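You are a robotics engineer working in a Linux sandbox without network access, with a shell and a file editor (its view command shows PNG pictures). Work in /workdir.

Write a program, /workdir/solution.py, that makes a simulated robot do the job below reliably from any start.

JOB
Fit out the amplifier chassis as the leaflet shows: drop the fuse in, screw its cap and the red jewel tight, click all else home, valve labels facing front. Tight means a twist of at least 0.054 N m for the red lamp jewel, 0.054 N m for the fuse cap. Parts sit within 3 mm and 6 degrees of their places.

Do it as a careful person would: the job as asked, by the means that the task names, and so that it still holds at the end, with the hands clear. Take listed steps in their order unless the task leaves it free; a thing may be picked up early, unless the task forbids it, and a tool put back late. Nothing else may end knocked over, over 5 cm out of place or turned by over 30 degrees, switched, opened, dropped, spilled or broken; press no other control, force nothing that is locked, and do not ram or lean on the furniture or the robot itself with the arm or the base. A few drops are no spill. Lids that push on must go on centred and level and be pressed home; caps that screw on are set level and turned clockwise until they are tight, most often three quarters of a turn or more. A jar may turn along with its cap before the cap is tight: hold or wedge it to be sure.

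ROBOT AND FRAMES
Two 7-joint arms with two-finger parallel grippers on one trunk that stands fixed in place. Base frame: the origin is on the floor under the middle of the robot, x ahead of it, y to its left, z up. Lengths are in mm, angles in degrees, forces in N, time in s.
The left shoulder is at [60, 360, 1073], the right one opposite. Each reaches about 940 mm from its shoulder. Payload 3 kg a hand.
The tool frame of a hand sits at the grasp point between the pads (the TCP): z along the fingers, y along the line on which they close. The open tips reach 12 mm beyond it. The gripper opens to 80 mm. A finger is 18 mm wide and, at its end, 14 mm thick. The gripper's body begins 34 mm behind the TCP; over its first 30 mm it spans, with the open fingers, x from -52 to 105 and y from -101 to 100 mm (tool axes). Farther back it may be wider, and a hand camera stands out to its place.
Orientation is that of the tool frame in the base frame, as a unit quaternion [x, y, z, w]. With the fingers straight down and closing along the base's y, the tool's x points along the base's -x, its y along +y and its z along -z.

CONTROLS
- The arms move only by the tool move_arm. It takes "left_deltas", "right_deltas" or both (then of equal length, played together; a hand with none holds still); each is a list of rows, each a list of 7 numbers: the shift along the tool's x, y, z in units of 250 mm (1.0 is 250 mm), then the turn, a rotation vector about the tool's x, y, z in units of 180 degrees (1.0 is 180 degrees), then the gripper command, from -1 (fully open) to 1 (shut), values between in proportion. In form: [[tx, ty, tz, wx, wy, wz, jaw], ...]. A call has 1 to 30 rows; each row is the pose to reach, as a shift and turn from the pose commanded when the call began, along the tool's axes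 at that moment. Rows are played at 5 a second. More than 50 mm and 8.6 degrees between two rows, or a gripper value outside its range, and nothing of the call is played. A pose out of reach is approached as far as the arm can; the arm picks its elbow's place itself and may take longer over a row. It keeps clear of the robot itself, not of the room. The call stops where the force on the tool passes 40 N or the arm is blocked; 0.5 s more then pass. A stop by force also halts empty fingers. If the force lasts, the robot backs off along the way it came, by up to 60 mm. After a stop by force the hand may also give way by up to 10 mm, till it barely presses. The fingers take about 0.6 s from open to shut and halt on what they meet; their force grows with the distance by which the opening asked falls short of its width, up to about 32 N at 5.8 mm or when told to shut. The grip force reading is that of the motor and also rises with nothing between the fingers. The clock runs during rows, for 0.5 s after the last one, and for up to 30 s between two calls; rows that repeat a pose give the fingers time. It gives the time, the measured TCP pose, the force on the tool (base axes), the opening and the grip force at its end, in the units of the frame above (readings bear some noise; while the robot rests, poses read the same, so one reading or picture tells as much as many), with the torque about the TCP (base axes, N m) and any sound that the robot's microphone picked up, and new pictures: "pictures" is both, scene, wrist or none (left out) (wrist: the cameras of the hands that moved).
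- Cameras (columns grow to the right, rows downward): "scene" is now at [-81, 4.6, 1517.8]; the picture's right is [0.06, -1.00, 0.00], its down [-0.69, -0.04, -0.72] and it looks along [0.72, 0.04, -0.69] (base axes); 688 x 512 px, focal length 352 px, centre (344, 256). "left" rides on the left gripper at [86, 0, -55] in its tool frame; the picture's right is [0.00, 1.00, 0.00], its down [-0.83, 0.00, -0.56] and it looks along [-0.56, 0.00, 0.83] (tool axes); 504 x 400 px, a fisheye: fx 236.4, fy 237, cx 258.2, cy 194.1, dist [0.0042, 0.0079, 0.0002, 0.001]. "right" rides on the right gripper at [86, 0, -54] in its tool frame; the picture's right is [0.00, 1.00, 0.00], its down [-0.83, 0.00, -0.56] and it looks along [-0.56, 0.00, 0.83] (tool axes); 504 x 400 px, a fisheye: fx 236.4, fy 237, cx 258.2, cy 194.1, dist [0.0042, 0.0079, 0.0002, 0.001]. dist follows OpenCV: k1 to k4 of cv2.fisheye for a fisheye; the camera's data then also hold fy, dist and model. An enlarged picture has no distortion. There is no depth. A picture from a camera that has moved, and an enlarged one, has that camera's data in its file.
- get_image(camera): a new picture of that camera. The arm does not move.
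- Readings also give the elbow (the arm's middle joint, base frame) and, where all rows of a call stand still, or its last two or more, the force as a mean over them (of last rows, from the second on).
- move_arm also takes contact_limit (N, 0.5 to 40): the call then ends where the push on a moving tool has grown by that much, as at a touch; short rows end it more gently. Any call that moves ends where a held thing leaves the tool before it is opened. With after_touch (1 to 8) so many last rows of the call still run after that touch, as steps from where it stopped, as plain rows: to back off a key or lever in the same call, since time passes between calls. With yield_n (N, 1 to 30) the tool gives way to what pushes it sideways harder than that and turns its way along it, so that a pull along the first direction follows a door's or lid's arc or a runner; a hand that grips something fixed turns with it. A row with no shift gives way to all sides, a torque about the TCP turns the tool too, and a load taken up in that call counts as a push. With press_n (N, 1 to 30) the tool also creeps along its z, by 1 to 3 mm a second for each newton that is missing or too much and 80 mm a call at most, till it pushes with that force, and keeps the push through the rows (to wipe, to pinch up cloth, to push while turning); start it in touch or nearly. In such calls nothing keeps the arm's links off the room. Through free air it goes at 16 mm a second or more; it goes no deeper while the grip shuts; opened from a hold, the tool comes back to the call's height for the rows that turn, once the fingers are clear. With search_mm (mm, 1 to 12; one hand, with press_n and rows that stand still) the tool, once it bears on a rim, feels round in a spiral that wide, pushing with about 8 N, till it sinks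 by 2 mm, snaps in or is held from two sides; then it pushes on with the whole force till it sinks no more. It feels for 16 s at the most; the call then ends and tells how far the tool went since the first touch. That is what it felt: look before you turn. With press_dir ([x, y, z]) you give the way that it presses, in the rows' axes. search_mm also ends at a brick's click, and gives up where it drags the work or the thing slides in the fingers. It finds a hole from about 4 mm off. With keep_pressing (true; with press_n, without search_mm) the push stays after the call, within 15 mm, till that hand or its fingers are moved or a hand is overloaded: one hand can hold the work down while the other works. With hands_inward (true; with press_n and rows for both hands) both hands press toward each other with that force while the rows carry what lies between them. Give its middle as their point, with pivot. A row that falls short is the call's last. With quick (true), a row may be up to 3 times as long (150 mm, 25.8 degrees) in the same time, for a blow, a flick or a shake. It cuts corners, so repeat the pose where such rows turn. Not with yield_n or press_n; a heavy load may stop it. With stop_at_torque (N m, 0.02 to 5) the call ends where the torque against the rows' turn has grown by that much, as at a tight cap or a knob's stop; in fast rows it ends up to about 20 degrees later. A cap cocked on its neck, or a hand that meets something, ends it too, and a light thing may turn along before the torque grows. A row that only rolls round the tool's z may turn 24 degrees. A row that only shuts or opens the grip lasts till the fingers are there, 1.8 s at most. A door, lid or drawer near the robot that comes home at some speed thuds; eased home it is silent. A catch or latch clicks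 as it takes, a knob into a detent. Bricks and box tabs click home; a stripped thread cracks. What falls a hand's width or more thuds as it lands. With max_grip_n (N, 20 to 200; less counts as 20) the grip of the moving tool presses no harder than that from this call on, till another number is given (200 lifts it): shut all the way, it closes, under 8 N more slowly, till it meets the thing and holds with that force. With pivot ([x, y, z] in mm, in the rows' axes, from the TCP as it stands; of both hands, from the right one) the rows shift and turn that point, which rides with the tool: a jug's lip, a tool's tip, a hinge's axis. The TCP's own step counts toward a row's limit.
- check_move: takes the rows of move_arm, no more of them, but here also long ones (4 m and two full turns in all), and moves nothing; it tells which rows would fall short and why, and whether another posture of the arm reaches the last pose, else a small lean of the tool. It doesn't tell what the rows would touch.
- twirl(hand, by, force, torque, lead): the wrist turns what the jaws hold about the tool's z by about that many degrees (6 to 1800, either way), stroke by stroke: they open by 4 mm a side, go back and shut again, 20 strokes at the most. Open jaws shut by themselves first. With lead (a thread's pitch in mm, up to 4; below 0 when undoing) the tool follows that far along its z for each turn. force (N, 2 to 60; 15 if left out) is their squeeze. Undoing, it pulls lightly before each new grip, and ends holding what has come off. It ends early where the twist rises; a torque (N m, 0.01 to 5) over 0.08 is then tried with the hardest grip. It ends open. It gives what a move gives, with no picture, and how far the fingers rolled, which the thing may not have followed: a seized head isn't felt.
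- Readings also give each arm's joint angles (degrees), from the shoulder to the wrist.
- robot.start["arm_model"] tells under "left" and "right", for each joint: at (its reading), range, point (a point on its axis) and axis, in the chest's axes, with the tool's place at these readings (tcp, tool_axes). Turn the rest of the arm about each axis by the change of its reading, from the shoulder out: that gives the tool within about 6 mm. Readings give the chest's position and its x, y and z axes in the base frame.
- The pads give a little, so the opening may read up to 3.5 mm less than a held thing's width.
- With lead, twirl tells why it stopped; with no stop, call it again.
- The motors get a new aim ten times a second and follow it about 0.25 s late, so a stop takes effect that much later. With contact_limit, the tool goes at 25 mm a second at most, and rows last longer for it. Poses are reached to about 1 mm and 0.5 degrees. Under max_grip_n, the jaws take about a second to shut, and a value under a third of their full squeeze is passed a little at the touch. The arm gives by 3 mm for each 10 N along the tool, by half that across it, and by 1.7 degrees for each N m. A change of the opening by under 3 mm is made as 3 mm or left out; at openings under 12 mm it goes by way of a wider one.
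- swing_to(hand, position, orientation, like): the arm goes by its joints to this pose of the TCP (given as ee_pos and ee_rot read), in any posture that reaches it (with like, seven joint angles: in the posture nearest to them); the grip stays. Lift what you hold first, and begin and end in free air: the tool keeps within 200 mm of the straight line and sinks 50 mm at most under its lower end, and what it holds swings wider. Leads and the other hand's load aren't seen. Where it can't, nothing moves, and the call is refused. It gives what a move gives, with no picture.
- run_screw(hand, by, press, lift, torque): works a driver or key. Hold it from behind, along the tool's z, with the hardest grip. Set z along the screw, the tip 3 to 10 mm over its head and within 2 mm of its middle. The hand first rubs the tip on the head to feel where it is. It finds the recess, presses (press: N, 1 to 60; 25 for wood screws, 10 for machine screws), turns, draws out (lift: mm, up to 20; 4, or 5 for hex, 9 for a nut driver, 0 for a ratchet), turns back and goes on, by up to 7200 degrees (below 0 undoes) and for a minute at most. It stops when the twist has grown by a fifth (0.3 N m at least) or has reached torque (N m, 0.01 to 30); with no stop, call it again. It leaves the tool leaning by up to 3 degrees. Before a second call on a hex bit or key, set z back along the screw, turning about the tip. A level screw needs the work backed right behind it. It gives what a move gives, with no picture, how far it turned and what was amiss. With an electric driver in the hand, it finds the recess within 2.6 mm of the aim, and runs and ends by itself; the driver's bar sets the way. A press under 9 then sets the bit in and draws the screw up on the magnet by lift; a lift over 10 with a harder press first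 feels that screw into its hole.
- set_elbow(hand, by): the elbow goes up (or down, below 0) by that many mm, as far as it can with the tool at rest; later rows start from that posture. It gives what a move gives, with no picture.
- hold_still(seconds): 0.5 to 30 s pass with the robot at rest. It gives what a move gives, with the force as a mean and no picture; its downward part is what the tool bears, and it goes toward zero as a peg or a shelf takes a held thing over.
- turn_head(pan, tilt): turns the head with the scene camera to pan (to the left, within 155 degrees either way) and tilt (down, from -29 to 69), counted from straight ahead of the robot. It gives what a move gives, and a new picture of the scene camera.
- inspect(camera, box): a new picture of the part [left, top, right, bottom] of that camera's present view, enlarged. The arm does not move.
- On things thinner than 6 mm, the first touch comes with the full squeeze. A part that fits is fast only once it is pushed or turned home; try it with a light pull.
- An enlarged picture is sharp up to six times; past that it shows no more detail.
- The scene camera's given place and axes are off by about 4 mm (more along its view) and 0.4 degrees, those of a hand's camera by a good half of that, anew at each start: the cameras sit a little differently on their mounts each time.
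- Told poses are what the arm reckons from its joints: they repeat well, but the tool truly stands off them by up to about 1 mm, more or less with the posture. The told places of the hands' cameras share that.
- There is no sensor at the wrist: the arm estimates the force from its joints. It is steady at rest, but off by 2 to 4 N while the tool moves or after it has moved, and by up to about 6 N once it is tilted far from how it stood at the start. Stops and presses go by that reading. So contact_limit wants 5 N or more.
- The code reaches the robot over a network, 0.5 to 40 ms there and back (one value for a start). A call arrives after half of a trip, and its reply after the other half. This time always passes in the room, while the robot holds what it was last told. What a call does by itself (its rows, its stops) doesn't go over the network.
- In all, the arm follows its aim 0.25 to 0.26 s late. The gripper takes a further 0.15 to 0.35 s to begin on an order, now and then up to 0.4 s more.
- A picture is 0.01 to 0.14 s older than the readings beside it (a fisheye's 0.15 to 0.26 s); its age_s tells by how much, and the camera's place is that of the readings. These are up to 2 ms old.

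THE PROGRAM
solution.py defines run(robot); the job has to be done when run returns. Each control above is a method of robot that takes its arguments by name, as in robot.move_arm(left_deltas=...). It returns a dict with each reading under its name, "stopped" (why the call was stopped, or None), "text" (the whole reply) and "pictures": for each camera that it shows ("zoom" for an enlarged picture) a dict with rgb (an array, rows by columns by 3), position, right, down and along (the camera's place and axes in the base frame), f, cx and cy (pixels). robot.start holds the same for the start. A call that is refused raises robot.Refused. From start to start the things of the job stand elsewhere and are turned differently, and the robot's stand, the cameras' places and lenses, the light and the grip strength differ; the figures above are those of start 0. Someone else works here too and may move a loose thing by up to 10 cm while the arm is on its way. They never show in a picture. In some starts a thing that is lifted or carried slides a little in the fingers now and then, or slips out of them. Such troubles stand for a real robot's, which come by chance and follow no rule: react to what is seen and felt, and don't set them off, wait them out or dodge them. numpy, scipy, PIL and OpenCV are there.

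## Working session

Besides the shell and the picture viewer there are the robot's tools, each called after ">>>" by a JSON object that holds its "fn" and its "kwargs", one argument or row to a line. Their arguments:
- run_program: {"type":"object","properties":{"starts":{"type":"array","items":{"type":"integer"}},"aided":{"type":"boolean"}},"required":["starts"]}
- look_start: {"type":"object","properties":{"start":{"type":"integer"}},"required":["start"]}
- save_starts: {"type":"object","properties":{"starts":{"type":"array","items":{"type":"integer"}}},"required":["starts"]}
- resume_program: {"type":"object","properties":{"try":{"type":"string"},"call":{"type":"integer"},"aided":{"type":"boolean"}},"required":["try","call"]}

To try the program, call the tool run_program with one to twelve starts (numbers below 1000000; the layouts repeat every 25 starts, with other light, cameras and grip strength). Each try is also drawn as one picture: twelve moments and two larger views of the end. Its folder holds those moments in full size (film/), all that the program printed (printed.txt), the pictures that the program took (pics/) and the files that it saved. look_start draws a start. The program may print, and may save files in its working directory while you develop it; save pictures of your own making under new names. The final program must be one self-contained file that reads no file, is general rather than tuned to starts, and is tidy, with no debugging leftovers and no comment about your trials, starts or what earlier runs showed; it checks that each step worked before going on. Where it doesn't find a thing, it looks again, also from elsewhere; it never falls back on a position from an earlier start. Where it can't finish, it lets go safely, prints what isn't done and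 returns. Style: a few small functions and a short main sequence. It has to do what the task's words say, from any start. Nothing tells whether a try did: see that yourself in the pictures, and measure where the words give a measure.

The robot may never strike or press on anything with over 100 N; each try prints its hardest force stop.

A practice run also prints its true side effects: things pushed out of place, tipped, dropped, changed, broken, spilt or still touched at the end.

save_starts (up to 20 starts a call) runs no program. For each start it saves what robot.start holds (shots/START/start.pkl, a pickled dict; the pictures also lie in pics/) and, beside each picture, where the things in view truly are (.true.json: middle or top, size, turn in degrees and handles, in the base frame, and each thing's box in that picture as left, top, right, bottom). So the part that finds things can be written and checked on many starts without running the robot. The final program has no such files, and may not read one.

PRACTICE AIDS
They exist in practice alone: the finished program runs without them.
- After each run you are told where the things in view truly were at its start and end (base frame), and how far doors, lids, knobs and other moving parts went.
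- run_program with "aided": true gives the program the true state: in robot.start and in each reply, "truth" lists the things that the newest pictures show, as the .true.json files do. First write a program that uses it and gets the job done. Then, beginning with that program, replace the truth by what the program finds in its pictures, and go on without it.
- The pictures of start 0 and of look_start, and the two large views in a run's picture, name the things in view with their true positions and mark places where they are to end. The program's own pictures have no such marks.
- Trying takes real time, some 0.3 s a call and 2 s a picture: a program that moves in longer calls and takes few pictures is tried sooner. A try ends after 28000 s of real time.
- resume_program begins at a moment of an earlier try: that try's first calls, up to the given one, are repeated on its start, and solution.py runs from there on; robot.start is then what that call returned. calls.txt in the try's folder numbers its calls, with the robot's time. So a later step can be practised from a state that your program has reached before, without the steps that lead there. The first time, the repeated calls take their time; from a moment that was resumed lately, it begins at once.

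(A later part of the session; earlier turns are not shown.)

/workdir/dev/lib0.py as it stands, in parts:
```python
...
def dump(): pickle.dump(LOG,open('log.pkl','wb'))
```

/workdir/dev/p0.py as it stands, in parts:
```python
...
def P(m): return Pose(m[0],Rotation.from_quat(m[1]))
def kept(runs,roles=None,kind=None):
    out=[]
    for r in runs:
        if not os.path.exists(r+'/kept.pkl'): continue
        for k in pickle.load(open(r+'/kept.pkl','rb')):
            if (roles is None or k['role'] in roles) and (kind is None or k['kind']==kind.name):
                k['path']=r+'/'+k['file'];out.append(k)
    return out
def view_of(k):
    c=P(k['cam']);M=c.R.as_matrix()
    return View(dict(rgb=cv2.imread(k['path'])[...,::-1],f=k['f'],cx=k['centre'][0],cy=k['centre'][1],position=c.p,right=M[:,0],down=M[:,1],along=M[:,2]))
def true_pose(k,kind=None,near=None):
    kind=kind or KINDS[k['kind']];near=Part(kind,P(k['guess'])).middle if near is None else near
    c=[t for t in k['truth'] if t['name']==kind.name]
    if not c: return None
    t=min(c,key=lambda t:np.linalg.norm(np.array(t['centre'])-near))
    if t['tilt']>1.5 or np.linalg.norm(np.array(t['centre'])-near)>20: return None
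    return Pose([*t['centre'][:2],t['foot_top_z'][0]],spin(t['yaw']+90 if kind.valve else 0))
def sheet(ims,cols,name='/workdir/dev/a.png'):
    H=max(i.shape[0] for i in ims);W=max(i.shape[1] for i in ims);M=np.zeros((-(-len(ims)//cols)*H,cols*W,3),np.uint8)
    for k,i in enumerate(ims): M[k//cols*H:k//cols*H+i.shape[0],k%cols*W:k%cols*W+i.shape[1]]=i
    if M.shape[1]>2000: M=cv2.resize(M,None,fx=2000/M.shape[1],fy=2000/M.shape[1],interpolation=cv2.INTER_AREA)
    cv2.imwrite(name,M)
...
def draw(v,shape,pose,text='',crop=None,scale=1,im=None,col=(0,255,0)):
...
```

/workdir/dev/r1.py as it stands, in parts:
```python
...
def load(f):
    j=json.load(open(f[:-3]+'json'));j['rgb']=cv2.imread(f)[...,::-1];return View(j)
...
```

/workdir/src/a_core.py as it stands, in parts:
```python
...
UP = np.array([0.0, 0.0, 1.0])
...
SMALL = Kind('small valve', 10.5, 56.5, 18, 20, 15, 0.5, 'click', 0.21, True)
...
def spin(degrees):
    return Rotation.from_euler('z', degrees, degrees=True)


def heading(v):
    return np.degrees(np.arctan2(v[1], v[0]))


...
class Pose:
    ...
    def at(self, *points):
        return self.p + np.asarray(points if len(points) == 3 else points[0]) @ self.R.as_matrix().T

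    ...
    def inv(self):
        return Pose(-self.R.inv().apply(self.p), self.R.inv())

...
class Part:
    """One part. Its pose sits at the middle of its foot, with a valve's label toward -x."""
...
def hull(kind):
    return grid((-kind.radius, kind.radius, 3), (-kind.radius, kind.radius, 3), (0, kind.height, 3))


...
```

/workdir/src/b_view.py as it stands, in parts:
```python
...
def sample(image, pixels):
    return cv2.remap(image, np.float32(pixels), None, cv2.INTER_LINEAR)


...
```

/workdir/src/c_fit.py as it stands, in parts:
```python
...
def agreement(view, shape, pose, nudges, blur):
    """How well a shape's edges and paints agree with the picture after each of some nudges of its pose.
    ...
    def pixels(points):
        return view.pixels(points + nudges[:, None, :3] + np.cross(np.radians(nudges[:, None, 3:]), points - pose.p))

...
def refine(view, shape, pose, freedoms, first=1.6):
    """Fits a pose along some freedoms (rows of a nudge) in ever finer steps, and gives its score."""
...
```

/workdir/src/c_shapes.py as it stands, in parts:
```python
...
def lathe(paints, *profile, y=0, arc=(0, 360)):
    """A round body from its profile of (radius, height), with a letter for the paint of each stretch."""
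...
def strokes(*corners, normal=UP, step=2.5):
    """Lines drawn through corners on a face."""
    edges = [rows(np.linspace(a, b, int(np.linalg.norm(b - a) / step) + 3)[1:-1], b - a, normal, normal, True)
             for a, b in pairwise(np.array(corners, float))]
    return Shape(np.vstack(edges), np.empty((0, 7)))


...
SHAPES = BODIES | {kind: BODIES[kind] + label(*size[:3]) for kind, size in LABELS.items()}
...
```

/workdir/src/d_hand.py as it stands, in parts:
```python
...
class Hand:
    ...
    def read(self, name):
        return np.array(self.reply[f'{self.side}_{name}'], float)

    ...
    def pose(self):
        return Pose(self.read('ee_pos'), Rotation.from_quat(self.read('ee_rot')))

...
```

View /workdir/dev/a.png

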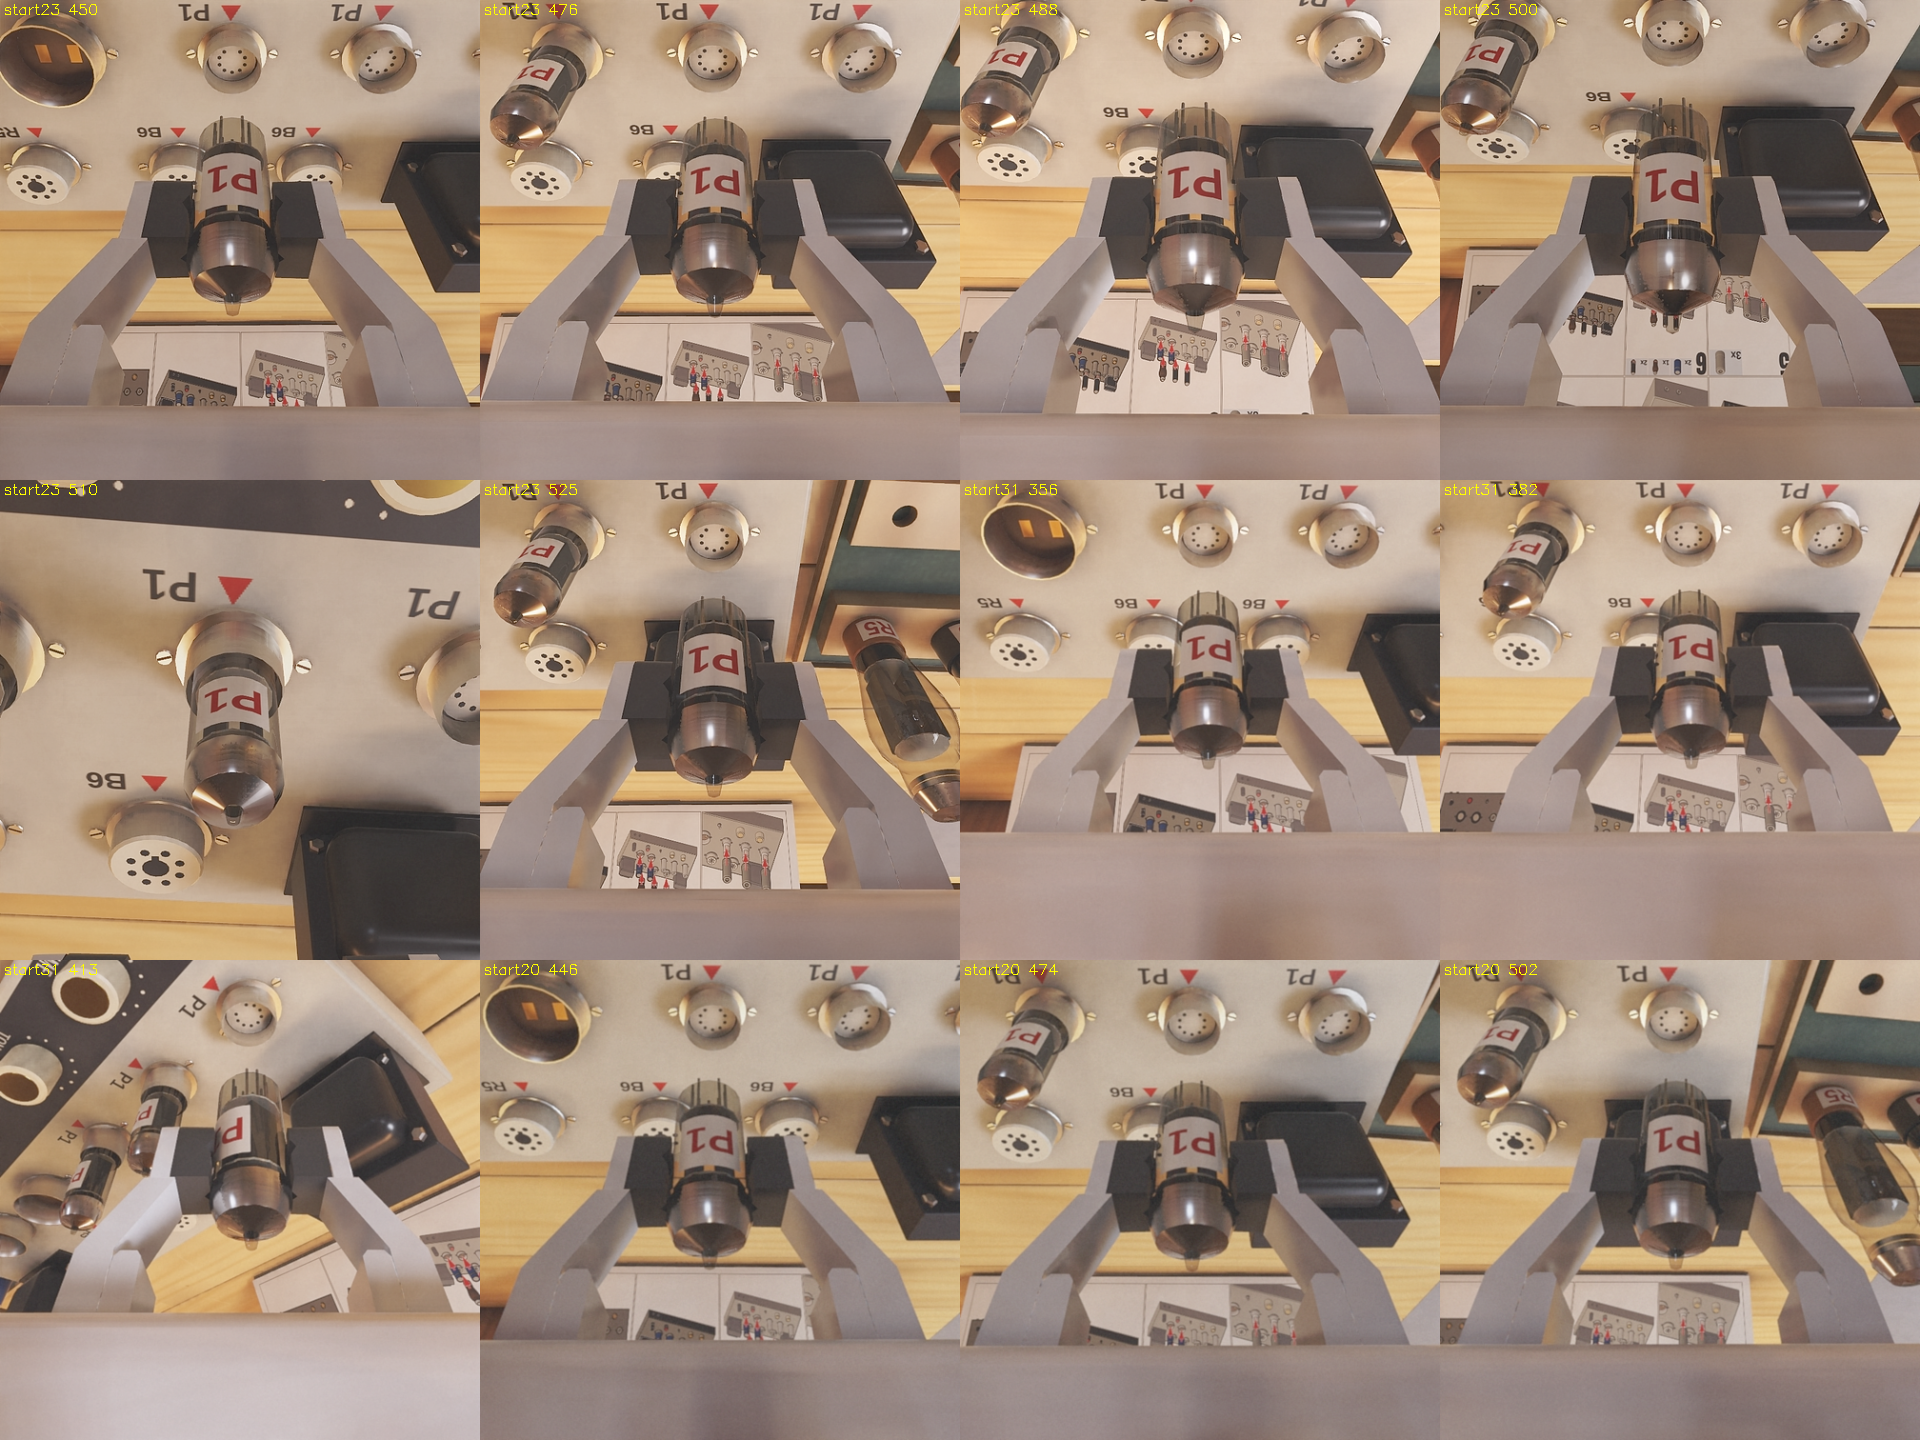

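```bash
cd /workdir; cat > dev/v2.py <<'E'
exec(open('/workdir/dev/p0.py').read())
ims=[]
for r,ns in (('runs/040_start23',(450,476,488,500)),('runs/040_start31',(356,382)),('runs/040_start20',(446,474))):
    for k in kept([r],['held'],SMALL):
        if k['n'] in ns:
            v=view_of(k); g=P(k['guess'])
            c=[t for t in k['truth'] if t['name']==SMALL.name]
            t=min(c,key=lambda t:np.linalg.norm(np.array(t['centre'])-Part(SMALL,g).middle))
            print(k['n'],{a:t[a] for a in ('centre','yaw','tilt','size','foot_top_z')},Part(SMALL,g).middle,g.yaw, P(k['tool']).p)
            tp=Pose([*t['centre'][:2],t['foot_top_z'][0]],spin(t['yaw']+90))
            im=draw(v,SHAPES[SMALL],tp,scale=3)
            im=draw(v,SHAPES[SMALL],g,scale=3,im=im,col=(255,0,0),crop=480,text=f"{r[-7:]} {k['n']}")
            ims.append(im)
sheet(ims,4)
E
python3 dev/v2.py
```

```text
450 {'centre': [724.0, 210.0, 873.0], 'yaw': -89.0, 'tilt': 0, 'size': [21.0, 20.0, 56.0], 'foot_top_z': [845.0, 901.0]} [724.6 210.  873.7] -0.033260893031098665 [724.6 209.9 884.3]
476 {'centre': [724.0, 276.0, 873.0], 'yaw': -88.0, 'tilt': 0, 'size': [21.0, 20.0, 56.0], 'foot_top_z': [845.0, 901.0]} [724.8 275.8 873. ] 0.07991879227642502 [724.6 276.  882.9]
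488 {'centre': [719.0, 275.0, 877.0], 'yaw': -86.0, 'tilt': 2, 'size': [21.0, 20.0, 56.0], 'foot_top_z': [848.0, 905.0]} [724.5 275.3 874. ] -0.5771787192757463 [719.5 275.4 885.8]
500 {'centre': [719.0, 275.0, 875.0], 'yaw': -88.0, 'tilt': 2, 'size': [21.0, 20.0, 56.0], 'foot_top_z': [847.0, 904.0]} [724.1 274.9 873.9] -0.18322186210887398 [720.  274.8 884.1]
356 {'centre': [722.0, 260.0, 874.0], 'yaw': -90.0, 'tilt': 0, 'size': [21.0, 20.0, 56.0], 'foot_top_z': [846.0, 902.0]} [722.3 259.8 873.9] 0.6682896393622898 [722.7 259.6 884. ]
382 {'centre': [721.0, 325.0, 874.0], 'yaw': -89.0, 'tilt': 0, 'size': [21.0, 20.0, 56.0], 'foot_top_z': [846.0, 902.0]} [721.2 324.7 874. ] 0.57858133874368 [720.4 324.9 884.5]
446 {'centre': [728.0, 208.0, 874.0], 'yaw': -89.0, 'tilt': 0, 'size': [21.0, 20.0, 56.0], 'foot_top_z': [846.0, 902.0]} [727.4 208.7 874. ] 1.362904920584207 [727.1 208.2 884. ]
474 {'centre': [726.0, 275.0, 873.0], 'yaw': -88.0, 'tilt': 0, 'size': [21.0, 20.0, 56.0], 'foot_top_z': [845.0, 901.0]} [725.8 274.5 873.3] 1.2981774809884643 [725.9 274.3 884. ]
```

View /workdir/dev/a.png

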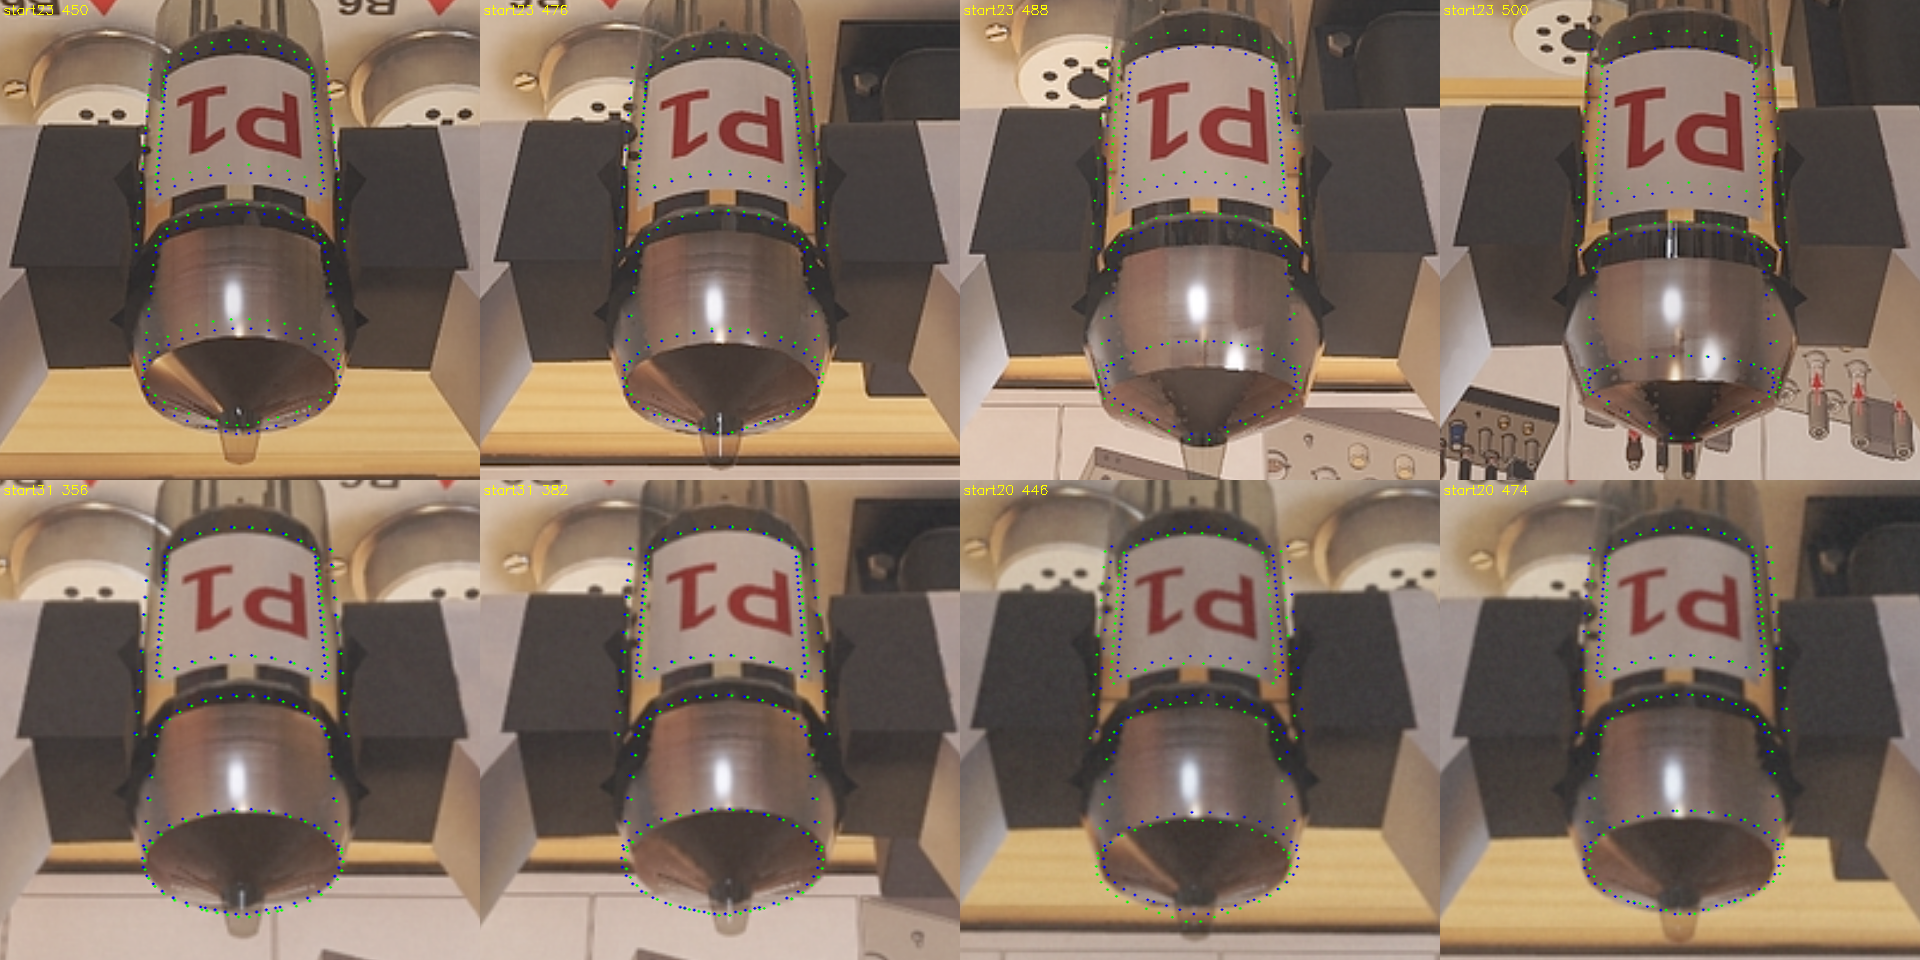

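```bash
cd /workdir; cat > dev/v3.py <<'E'
exec(open('/workdir/dev/p0.py').read())
ims=[]
runs=sorted(glob.glob('runs/040_start*')+glob.glob('runs/039_start*')+glob.glob('runs/037_start*'))
from collections import Counter
print(Counter((k['role']) for k in kept(runs,None,SMALL)))
for r,ns in (('runs/040_start23',(439,450,460,525)),('runs/040_start31',(399,413))):
    for k in kept([r],None,SMALL):
        if k['n'] in ns:
            v=view_of(k); g=true_pose(k) or P(k['guess'])
            px=v.pixels(g.at(hull(SMALL)));c=(px.min(0)+px.max(0))/2;h=(px.max(0)-px.min(0)).max()*.56
            im=(255*(v.rgb/255)**.7)[...,::-1].astype(np.uint8);crop=640
            im=cv2.warpAffine(im,np.float32([[crop/2/h,0,crop/2-c[0]*crop/2/h],[0,crop/2/h,crop/2-c[1]*crop/2/h]]),(crop,crop),flags=cv2.INTER_CUBIC)
            ims.append(im)
sheet(ims,3)
E
python3 dev/v3.py
```

```text
Counter({'held': 82, 'seat': 82, 'pick': 78, 'done': 78})
```

View /workdir/dev/a.png

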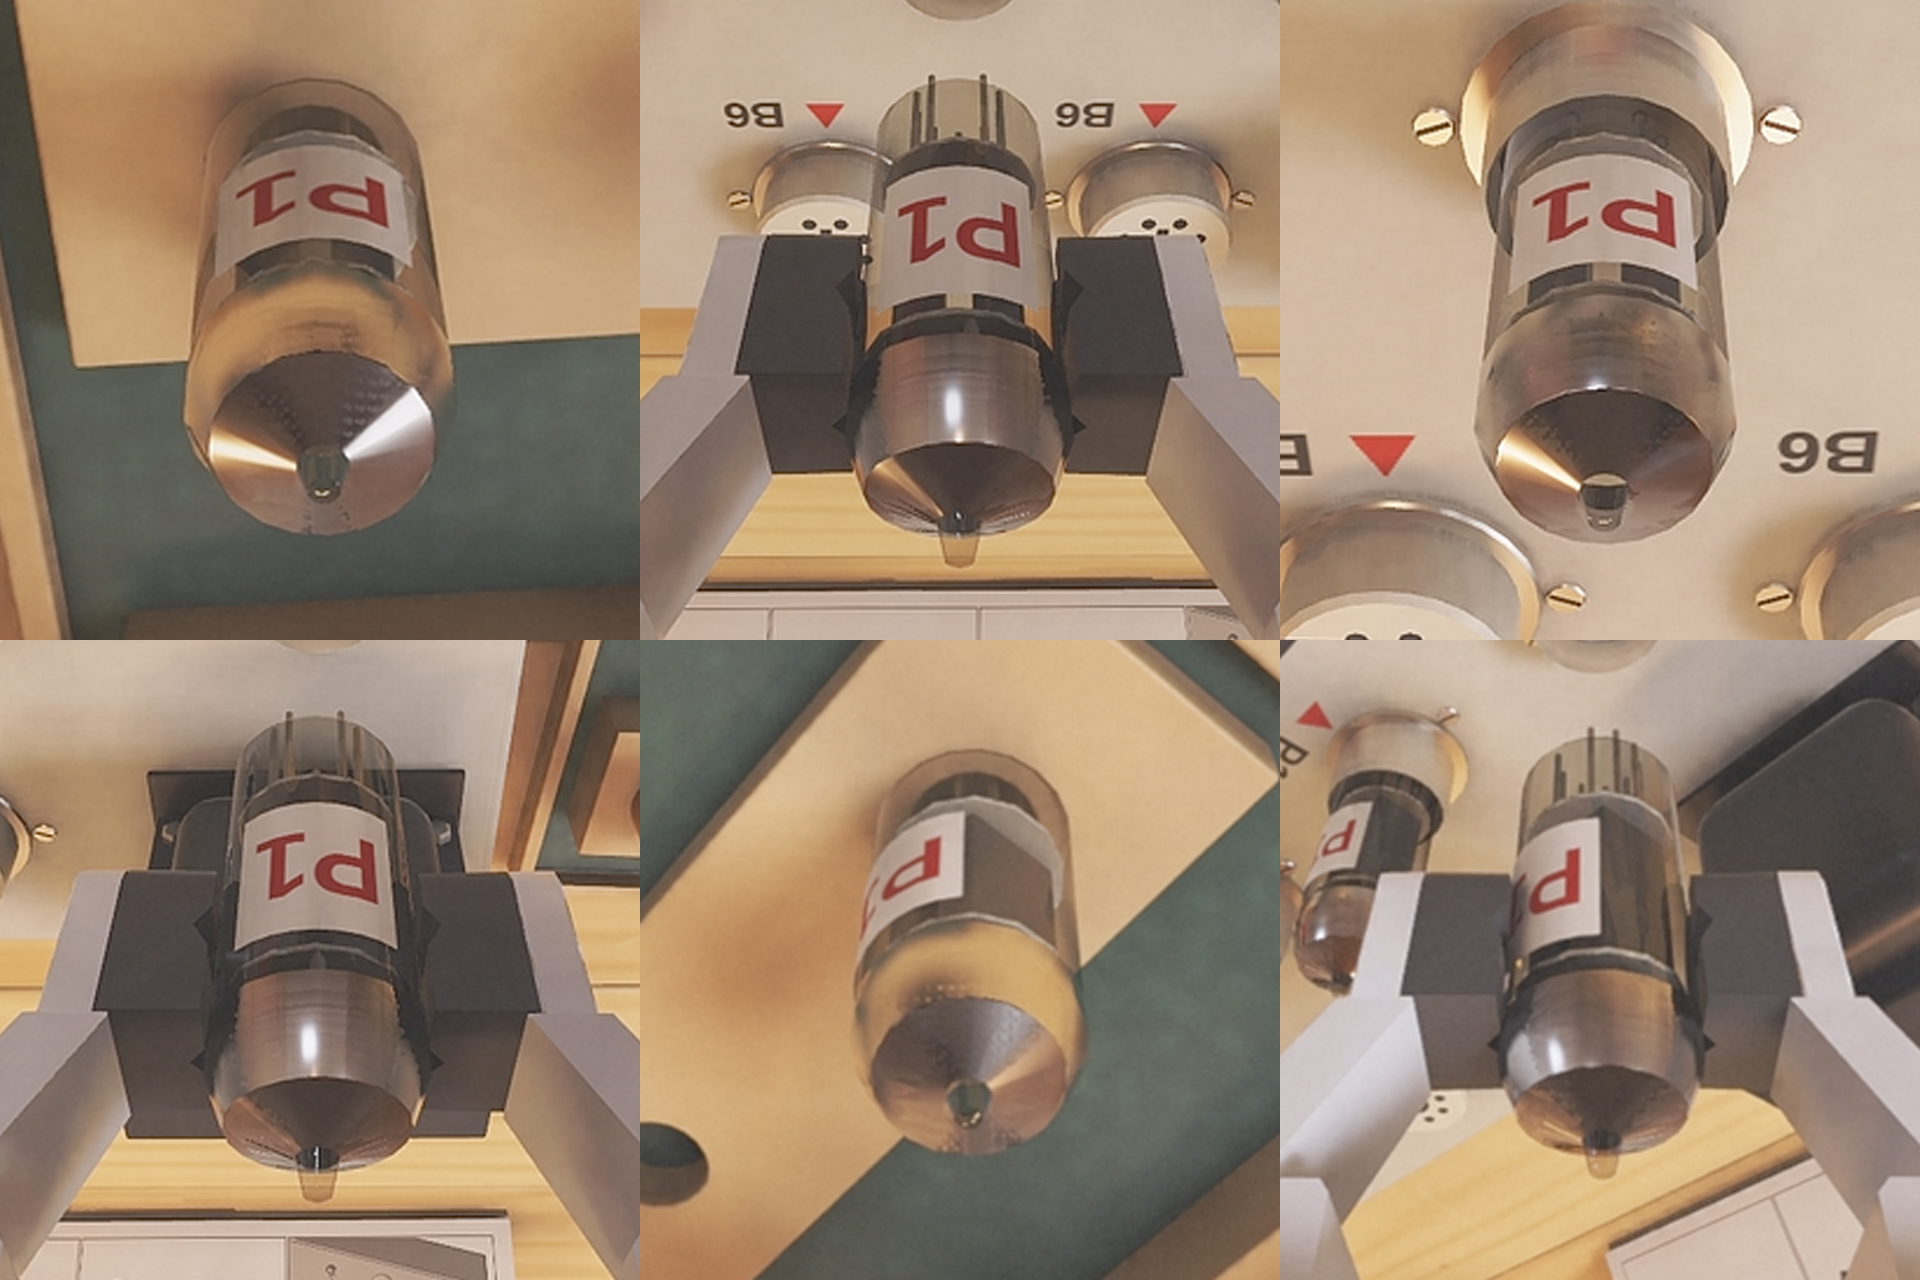

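```bash
cd /workdir; cat > dev/v4.py <<'E'
exec(open('/workdir/dev/p0.py').read())
runs=sorted(glob.glob('runs/040_start*')+glob.glob('runs/039_start*')+glob.glob('runs/037_start*'))
D=[]
for k in kept(runs,['pick','held','done'],SMALL):
    t=true_pose(k)
    if t is None: continue
    c=min([t_ for t_ in k['truth'] if t_['name']==SMALL.name],key=lambda a:np.linalg.norm(np.array(a['centre'])[:2]-t.p[:2]))
    if c['tilt']>0.6: continue
    if k['role']=='pick': t.p[2]=748
    elif k['role']=='done': t.p[2]=796
    else: t.p[2]=(c['centre'][2]-28.25+c['foot_top_z'][0]+c['foot_top_z'][1]-56.5)/3
    v=view_of(k); D.append(dict(k=k,v=v,true=t,pose=t))
print(len(D))
pickle.dump([(d['k'],d['true'].p,d['true'].yaw) for d in D],open('dev/small.pkl','wb'))
# unwrap the surface of radius r, mean picture per role
ims=[]
for role in ('pick','held','done'):
  for r in (10.7,):
    a=np.arange(100,260,.5);z=np.arange(0,60,.125)
    pts=spin(a[:,None]).apply([r,0,0])[None]+z[:,None,None]*UP
    acc=[]
    for d in D:
        if d['k']['role']!=role: continue
        eye=d['true'].inv().at(d['v'].pose.p)
        if abs(heading(-eye))>25: continue
        acc.append(sample(d['v'].rgb,d['v'].pixels(d['true'].at(pts))))
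    m=np.mean(acc,0)[::-1,:,::-1];print(role,len(acc))
    m=cv2.resize((255*(m/255)**.8).astype(np.uint8),None,fx=2,fy=2)
    for zz in range(0,60,5):
        y=int((60-zz)*16);cv2.line(m,(0,y),(20,y),(0,255,0),1);cv2.putText(m,str(zz),(22,y+4),0,.4,(0,255,0),1)
    for aa in range(100,260,10):
        x=int((aa-100)*4);cv2.line(m,(x,940),(x,960),(0,255,0),1);cv2.putText(m,str(aa),(x-10,935),0,.35,(0,255,0),1)
    ims.append(m)
sheet(ims,3)
E
OMP_NUM_THREADS=1 python3 dev/v4.py
```

```text
205
pick 65
held 56
done 48
```

View /workdir/dev/a.png

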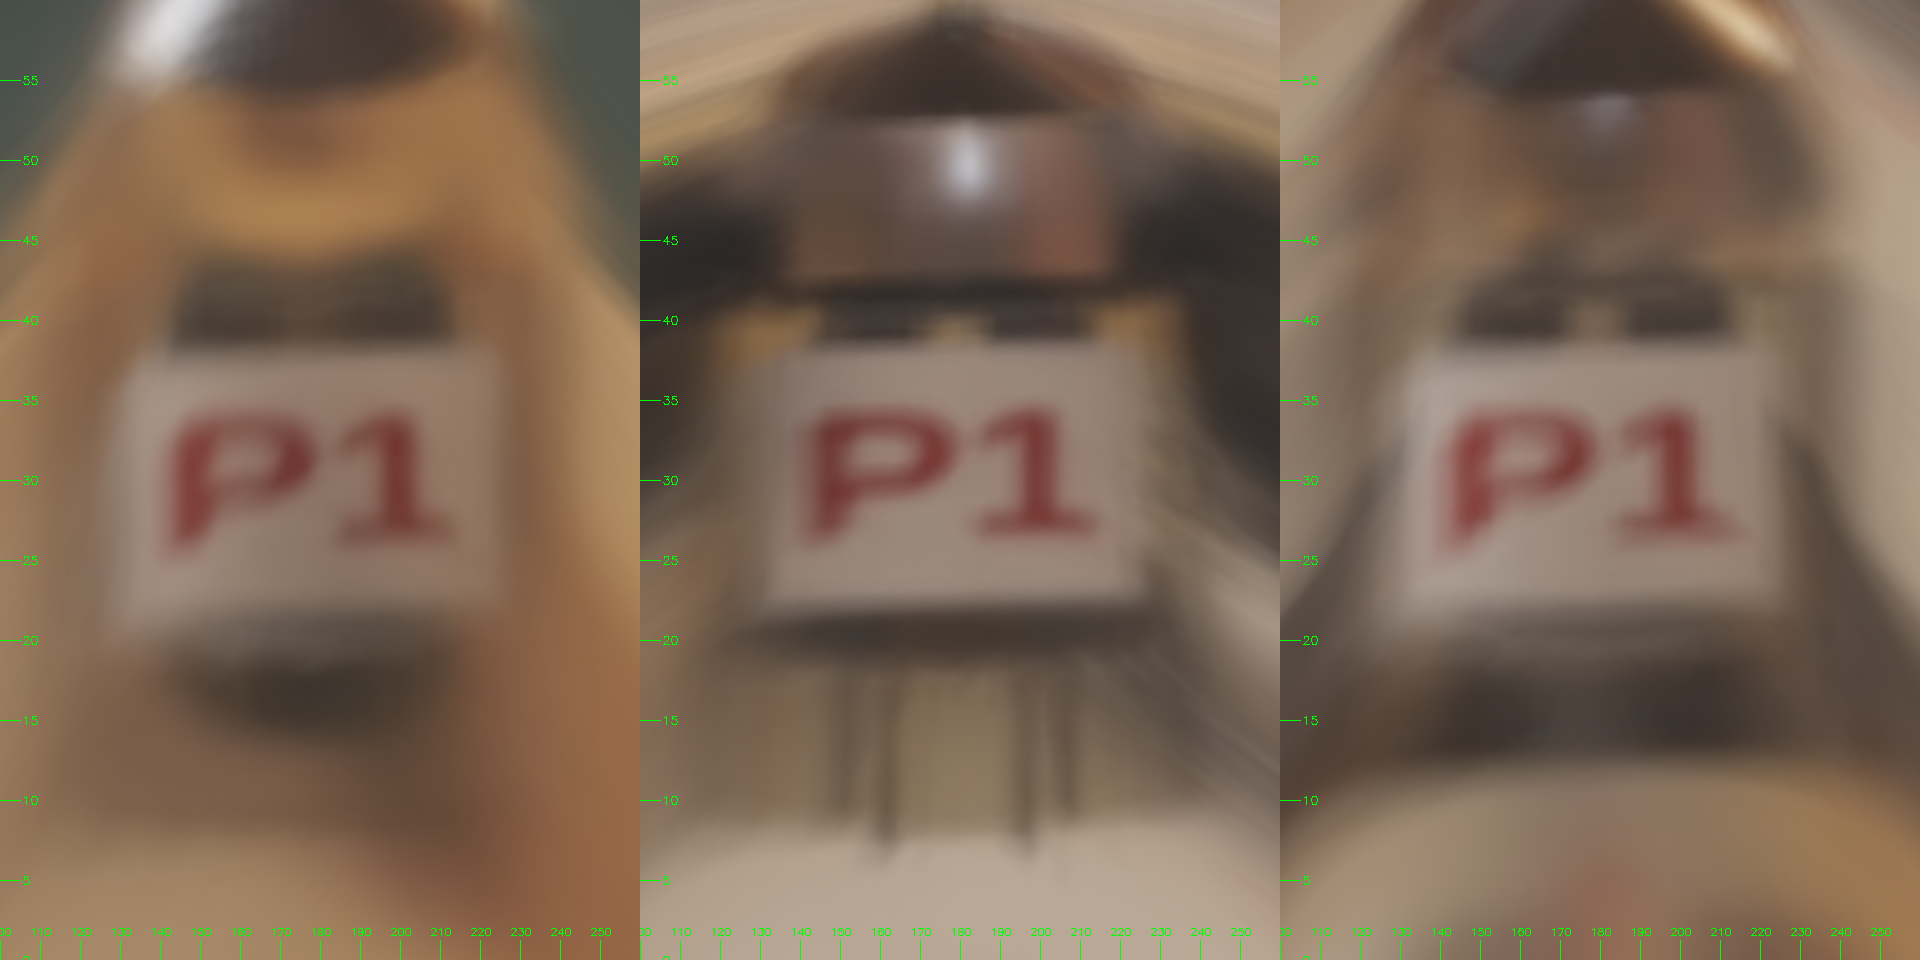

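```bash
cd /workdir; cat > dev/v5.py <<'E'
exec(open('/workdir/dev/p0.py').read())
D=[dict(k=k,v=view_of(k),true=Pose(p,spin(y)),pose=Pose(p,spin(y))) for k,p,y in pickle.load(open('dev/small.pkl','rb'))]
def upright(r,a,low,high):
    s=spin(a).apply([1,0,0]); return strokes(r*s+low*UP,r*s+high*UP,normal=s,step=1)
T=dict(rl=10.7,low=22.2,high=38.3,half=48,a1=145,a2=152,a3=198,a4=205,rg=10.5,zg=8,r1=10.2,z1=42.8,r3=8.6,z3=51,z4=55,r2=10,z2=46)
def comps(T):
    g=type('o',(),T)
    return dict(label=lathe('m',(g.rl,g.low),(g.rl,g.high),arc=(130,230))+upright(g.rl,180-g.half,g.low,g.high)+upright(g.rl,180+g.half,g.low,g.high),
      letters=upright(g.rl,g.a1,26.3,34.4)+upright(g.rl,g.a2,26.3,34.4)+upright(g.rl,g.a3,27.5,34)+upright(g.rl,g.a4,27.5,34),
      glass=lathe('g',(g.rg,g.zg),(g.rg,40)),
      dome=lathe('mmn',(g.r1,g.z1),(g.r2,g.z2),(g.r3,g.z3),(0,g.z4)))
OWN=dict(label=('low','high','half'),letters=('a1','a2','a3','a4'),glass=('rg',),dome=('r1','z1','r2','z2','r3','z3','z4'))
Z=np.zeros((1,6))
def total(shape,role=None,blur=.15):
    return np.mean([agreement(d['v'],shape,d['pose'],Z,blur)[0] for d in D if role in (None,d['k']['role'])])
for it in range(4):
    C=comps(T);full=C['label']+C['letters']+C['dome']
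    for d in D:
        fr=np.diag([1,1,1,0,0,4.])
        d['pose']=refine(d['v'],full,d['pose'] if it else d['true'],fr[[0,1,5]] if d['k']['role']!='held' else fr[[1,2,5]],0.4)[1]
    for role in ('pick','held','done'):
        E=np.array([[*(d['pose'].p-d['true'].p),(d['pose'].yaw-d['true'].yaw)] for d in D if d['k']['role']==role])
        print(it,role,'mean',E.mean(0).round(2).tolist(),'sd',E.std(0).round(2).tolist(),'max yaw',abs(E[:,3]).max().round(1),{c:round(total(C[c],role),2) for c in C},flush=True)
    for c,names in OWN.items():
        for n in names:
            st=(1 if n[0]=='a' or n=='half' else .2)*(1 if it<2 else .5)
            vals=T[n]+st*np.arange(-3,4)
            sc=[total(comps({**T,n:x})[c]) for x in vals]
            T[n]=round(float(vals[np.argmax(sc)]),2)
    print(T,flush=True)
pickle.dump([(d['pose'].p,d['pose'].yaw) for d in D],open('dev/small_fit.pkl','wb'))
ims=[draw(d['v'],comps(T)['label']+comps(T)['dome']+comps(T)['glass']+comps(T)['letters'],d['pose'],scale=3,crop=480,text=d['k']['role']) for d in D[::17]]
sheet(ims[:12],4)
E
OMP_NUM_THREADS=1 timeout 570 python3 dev/v5.py
```

```text
0 pick mean [-0.13, 0.31, 0.0, 0.47] sd [0.48, 0.53, 0.0, 1.08] max yaw 3.2 {'label': np.float64(0.64), 'letters': np.float64(0.46), 'glass': np.float64(0.59), 'dome': np.float64(0.42)}
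0 held mean [0.0, 0.24, -0.01, -0.14] sd [0.0, 0.53, 0.51, 1.37] max yaw 4.0 {'label': np.float64(0.54), 'letters': np.float64(0.51), 'glass': np.float64(0.32), 'dome': np.float64(0.32)}
0 done mean [-0.04, 0.3, 0.0, 0.15] sd [0.52, 0.48, 0.0, 1.14] max yaw 4.8 {'label': np.float64(0.68), 'letters': np.float64(0.49), 'glass': np.float64(0.53), 'dome': np.float64(0.38)}
{'rl': 10.7, 'low': 22.2, 'high': 38.3, 'half': 47.0, 'a1': 145.0, 'a2': 153.0, 'a3': 197.0, 'a4': 205.0, 'rg': 10.5, 'zg': 8, 'r1': 10.8, 'z1': 42.6, 'r3': 8.4, 'z3': 51.0, 'z4': 54.6, 'r2': 10.6, 'z2': 46.0}
1 pick mean [-0.15, 0.32, 0.0, 0.34] sd [0.49, 0.59, 0.0, 0.73] max yaw 2.4 {'label': np.float64(0.67), 'letters': np.float64(0.56), 'glass': np.float64(0.62), 'dome': np.float64(0.44)}
1 held mean [0.0, 0.32, 0.01, 0.33] sd [0.0, 0.61, 0.51, 0.88] max yaw 2.4 {'label': np.float64(0.55), 'letters': np.float64(0.57), 'glass': np.float64(0.31), 'dome': np.float64(0.45)}
1 done mean [-0.03, 0.33, 0.0, 0.12] sd [0.52, 0.55, 0.0, 0.62] max yaw 2.4 {'label': np.float64(0.69), 'letters': np.float64(0.58), 'glass': np.float64(0.55), 'dome': np.float64(0.53)}
{'rl': 10.7, 'low': 22.2, 'high': 38.3, 'half': 47.0, 'a1': 145.0, 'a2': 154.0, 'a3': 197.0, 'a4': 205.0, 'rg': 10.5, 'zg': 8, 'r1': 10.6, 'z1': 42.4, 'r3': 8.4, 'z3': 51.0, 'z4': 54.6, 'r2': 10.6, 'z2': 46.4}
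2 pick mean [-0.16, 0.32, 0.0, 0.24] sd [0.49, 0.58, 0.0, 0.64] max yaw 1.6 {'label': np.float64(0.67), 'letters': np.float64(0.57), 'glass': np.float64(0.62), 'dome': np.float64(0.44)}
2 held mean [0.0, 0.31, 0.01, 0.15] sd [0.0, 0.6, 0.51, 0.86] max yaw 2.4 {'label': np.float64(0.55), 'letters': np.float64(0.57), 'glass': np.float64(0.31), 'dome': np.float64(0.45)}
2 done mean [-0.03, 0.33, 0.0, 0.11] sd [0.53, 0.55, 0.0, 0.56] max yaw 0.8 {'label': np.float64(0.7), 'letters': np.float64(0.6), 'glass': np.float64(0.55), 'dome': np.float64(0.55)}
{'rl': 10.7, 'low': 22.2, 'high': 38.3, 'half': 47.0, 'a1': 145.0, 'a2': 153.5, 'a3': 197.0, 'a4': 205.0, 'rg': 10.4, 'zg': 8, 'r1': 10.5, 'z1': 42.4, 'r3': 8.4, 'z3': 51.0, 'z4': 54.5, 'r2': 10.6, 'z2': 46.4}
3 pick mean [-0.16, 0.31, 0.0, 0.24] sd [0.49, 0.59, 0.0, 0.65] max yaw 1.6 {'label': np.float64(0.67), 'letters': np.float64(0.57), 'glass': np.float64(0.65), 'dome': np.float64(0.45)}
3 held mean [0.0, 0.32, -0.01, 0.25] sd [0.0, 0.6, 0.51, 0.85] max yaw 2.4 {'label': np.float64(0.55), 'letters': np.float64(0.58), 'glass': np.float64(0.31), 'dome': np.float64(0.45)}
3 done mean [-0.04, 0.33, 0.0, 0.12] sd [0.53, 0.55, 0.0, 0.55] max yaw 0.8 {'label': np.float64(0.7), 'letters': np.float64(0.6), 'glass': np.float64(0.54), 'dome': np.float64(0.56)}
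{'rl': 10.7, 'low': 22.2, 'high': 38.3, 'half': 47.0, 'a1': 145.0, 'a2': 153.5, 'a3': 197.0, 'a4': 205.0, 'rg': 10.4, 'zg': 8, 'r1': 10.5, 'z1': 42.4, 'r3': 8.4, 'z3': 51.0, 'z4': 54.6, 'r2': 10.6, 'z2': 46.4}
```

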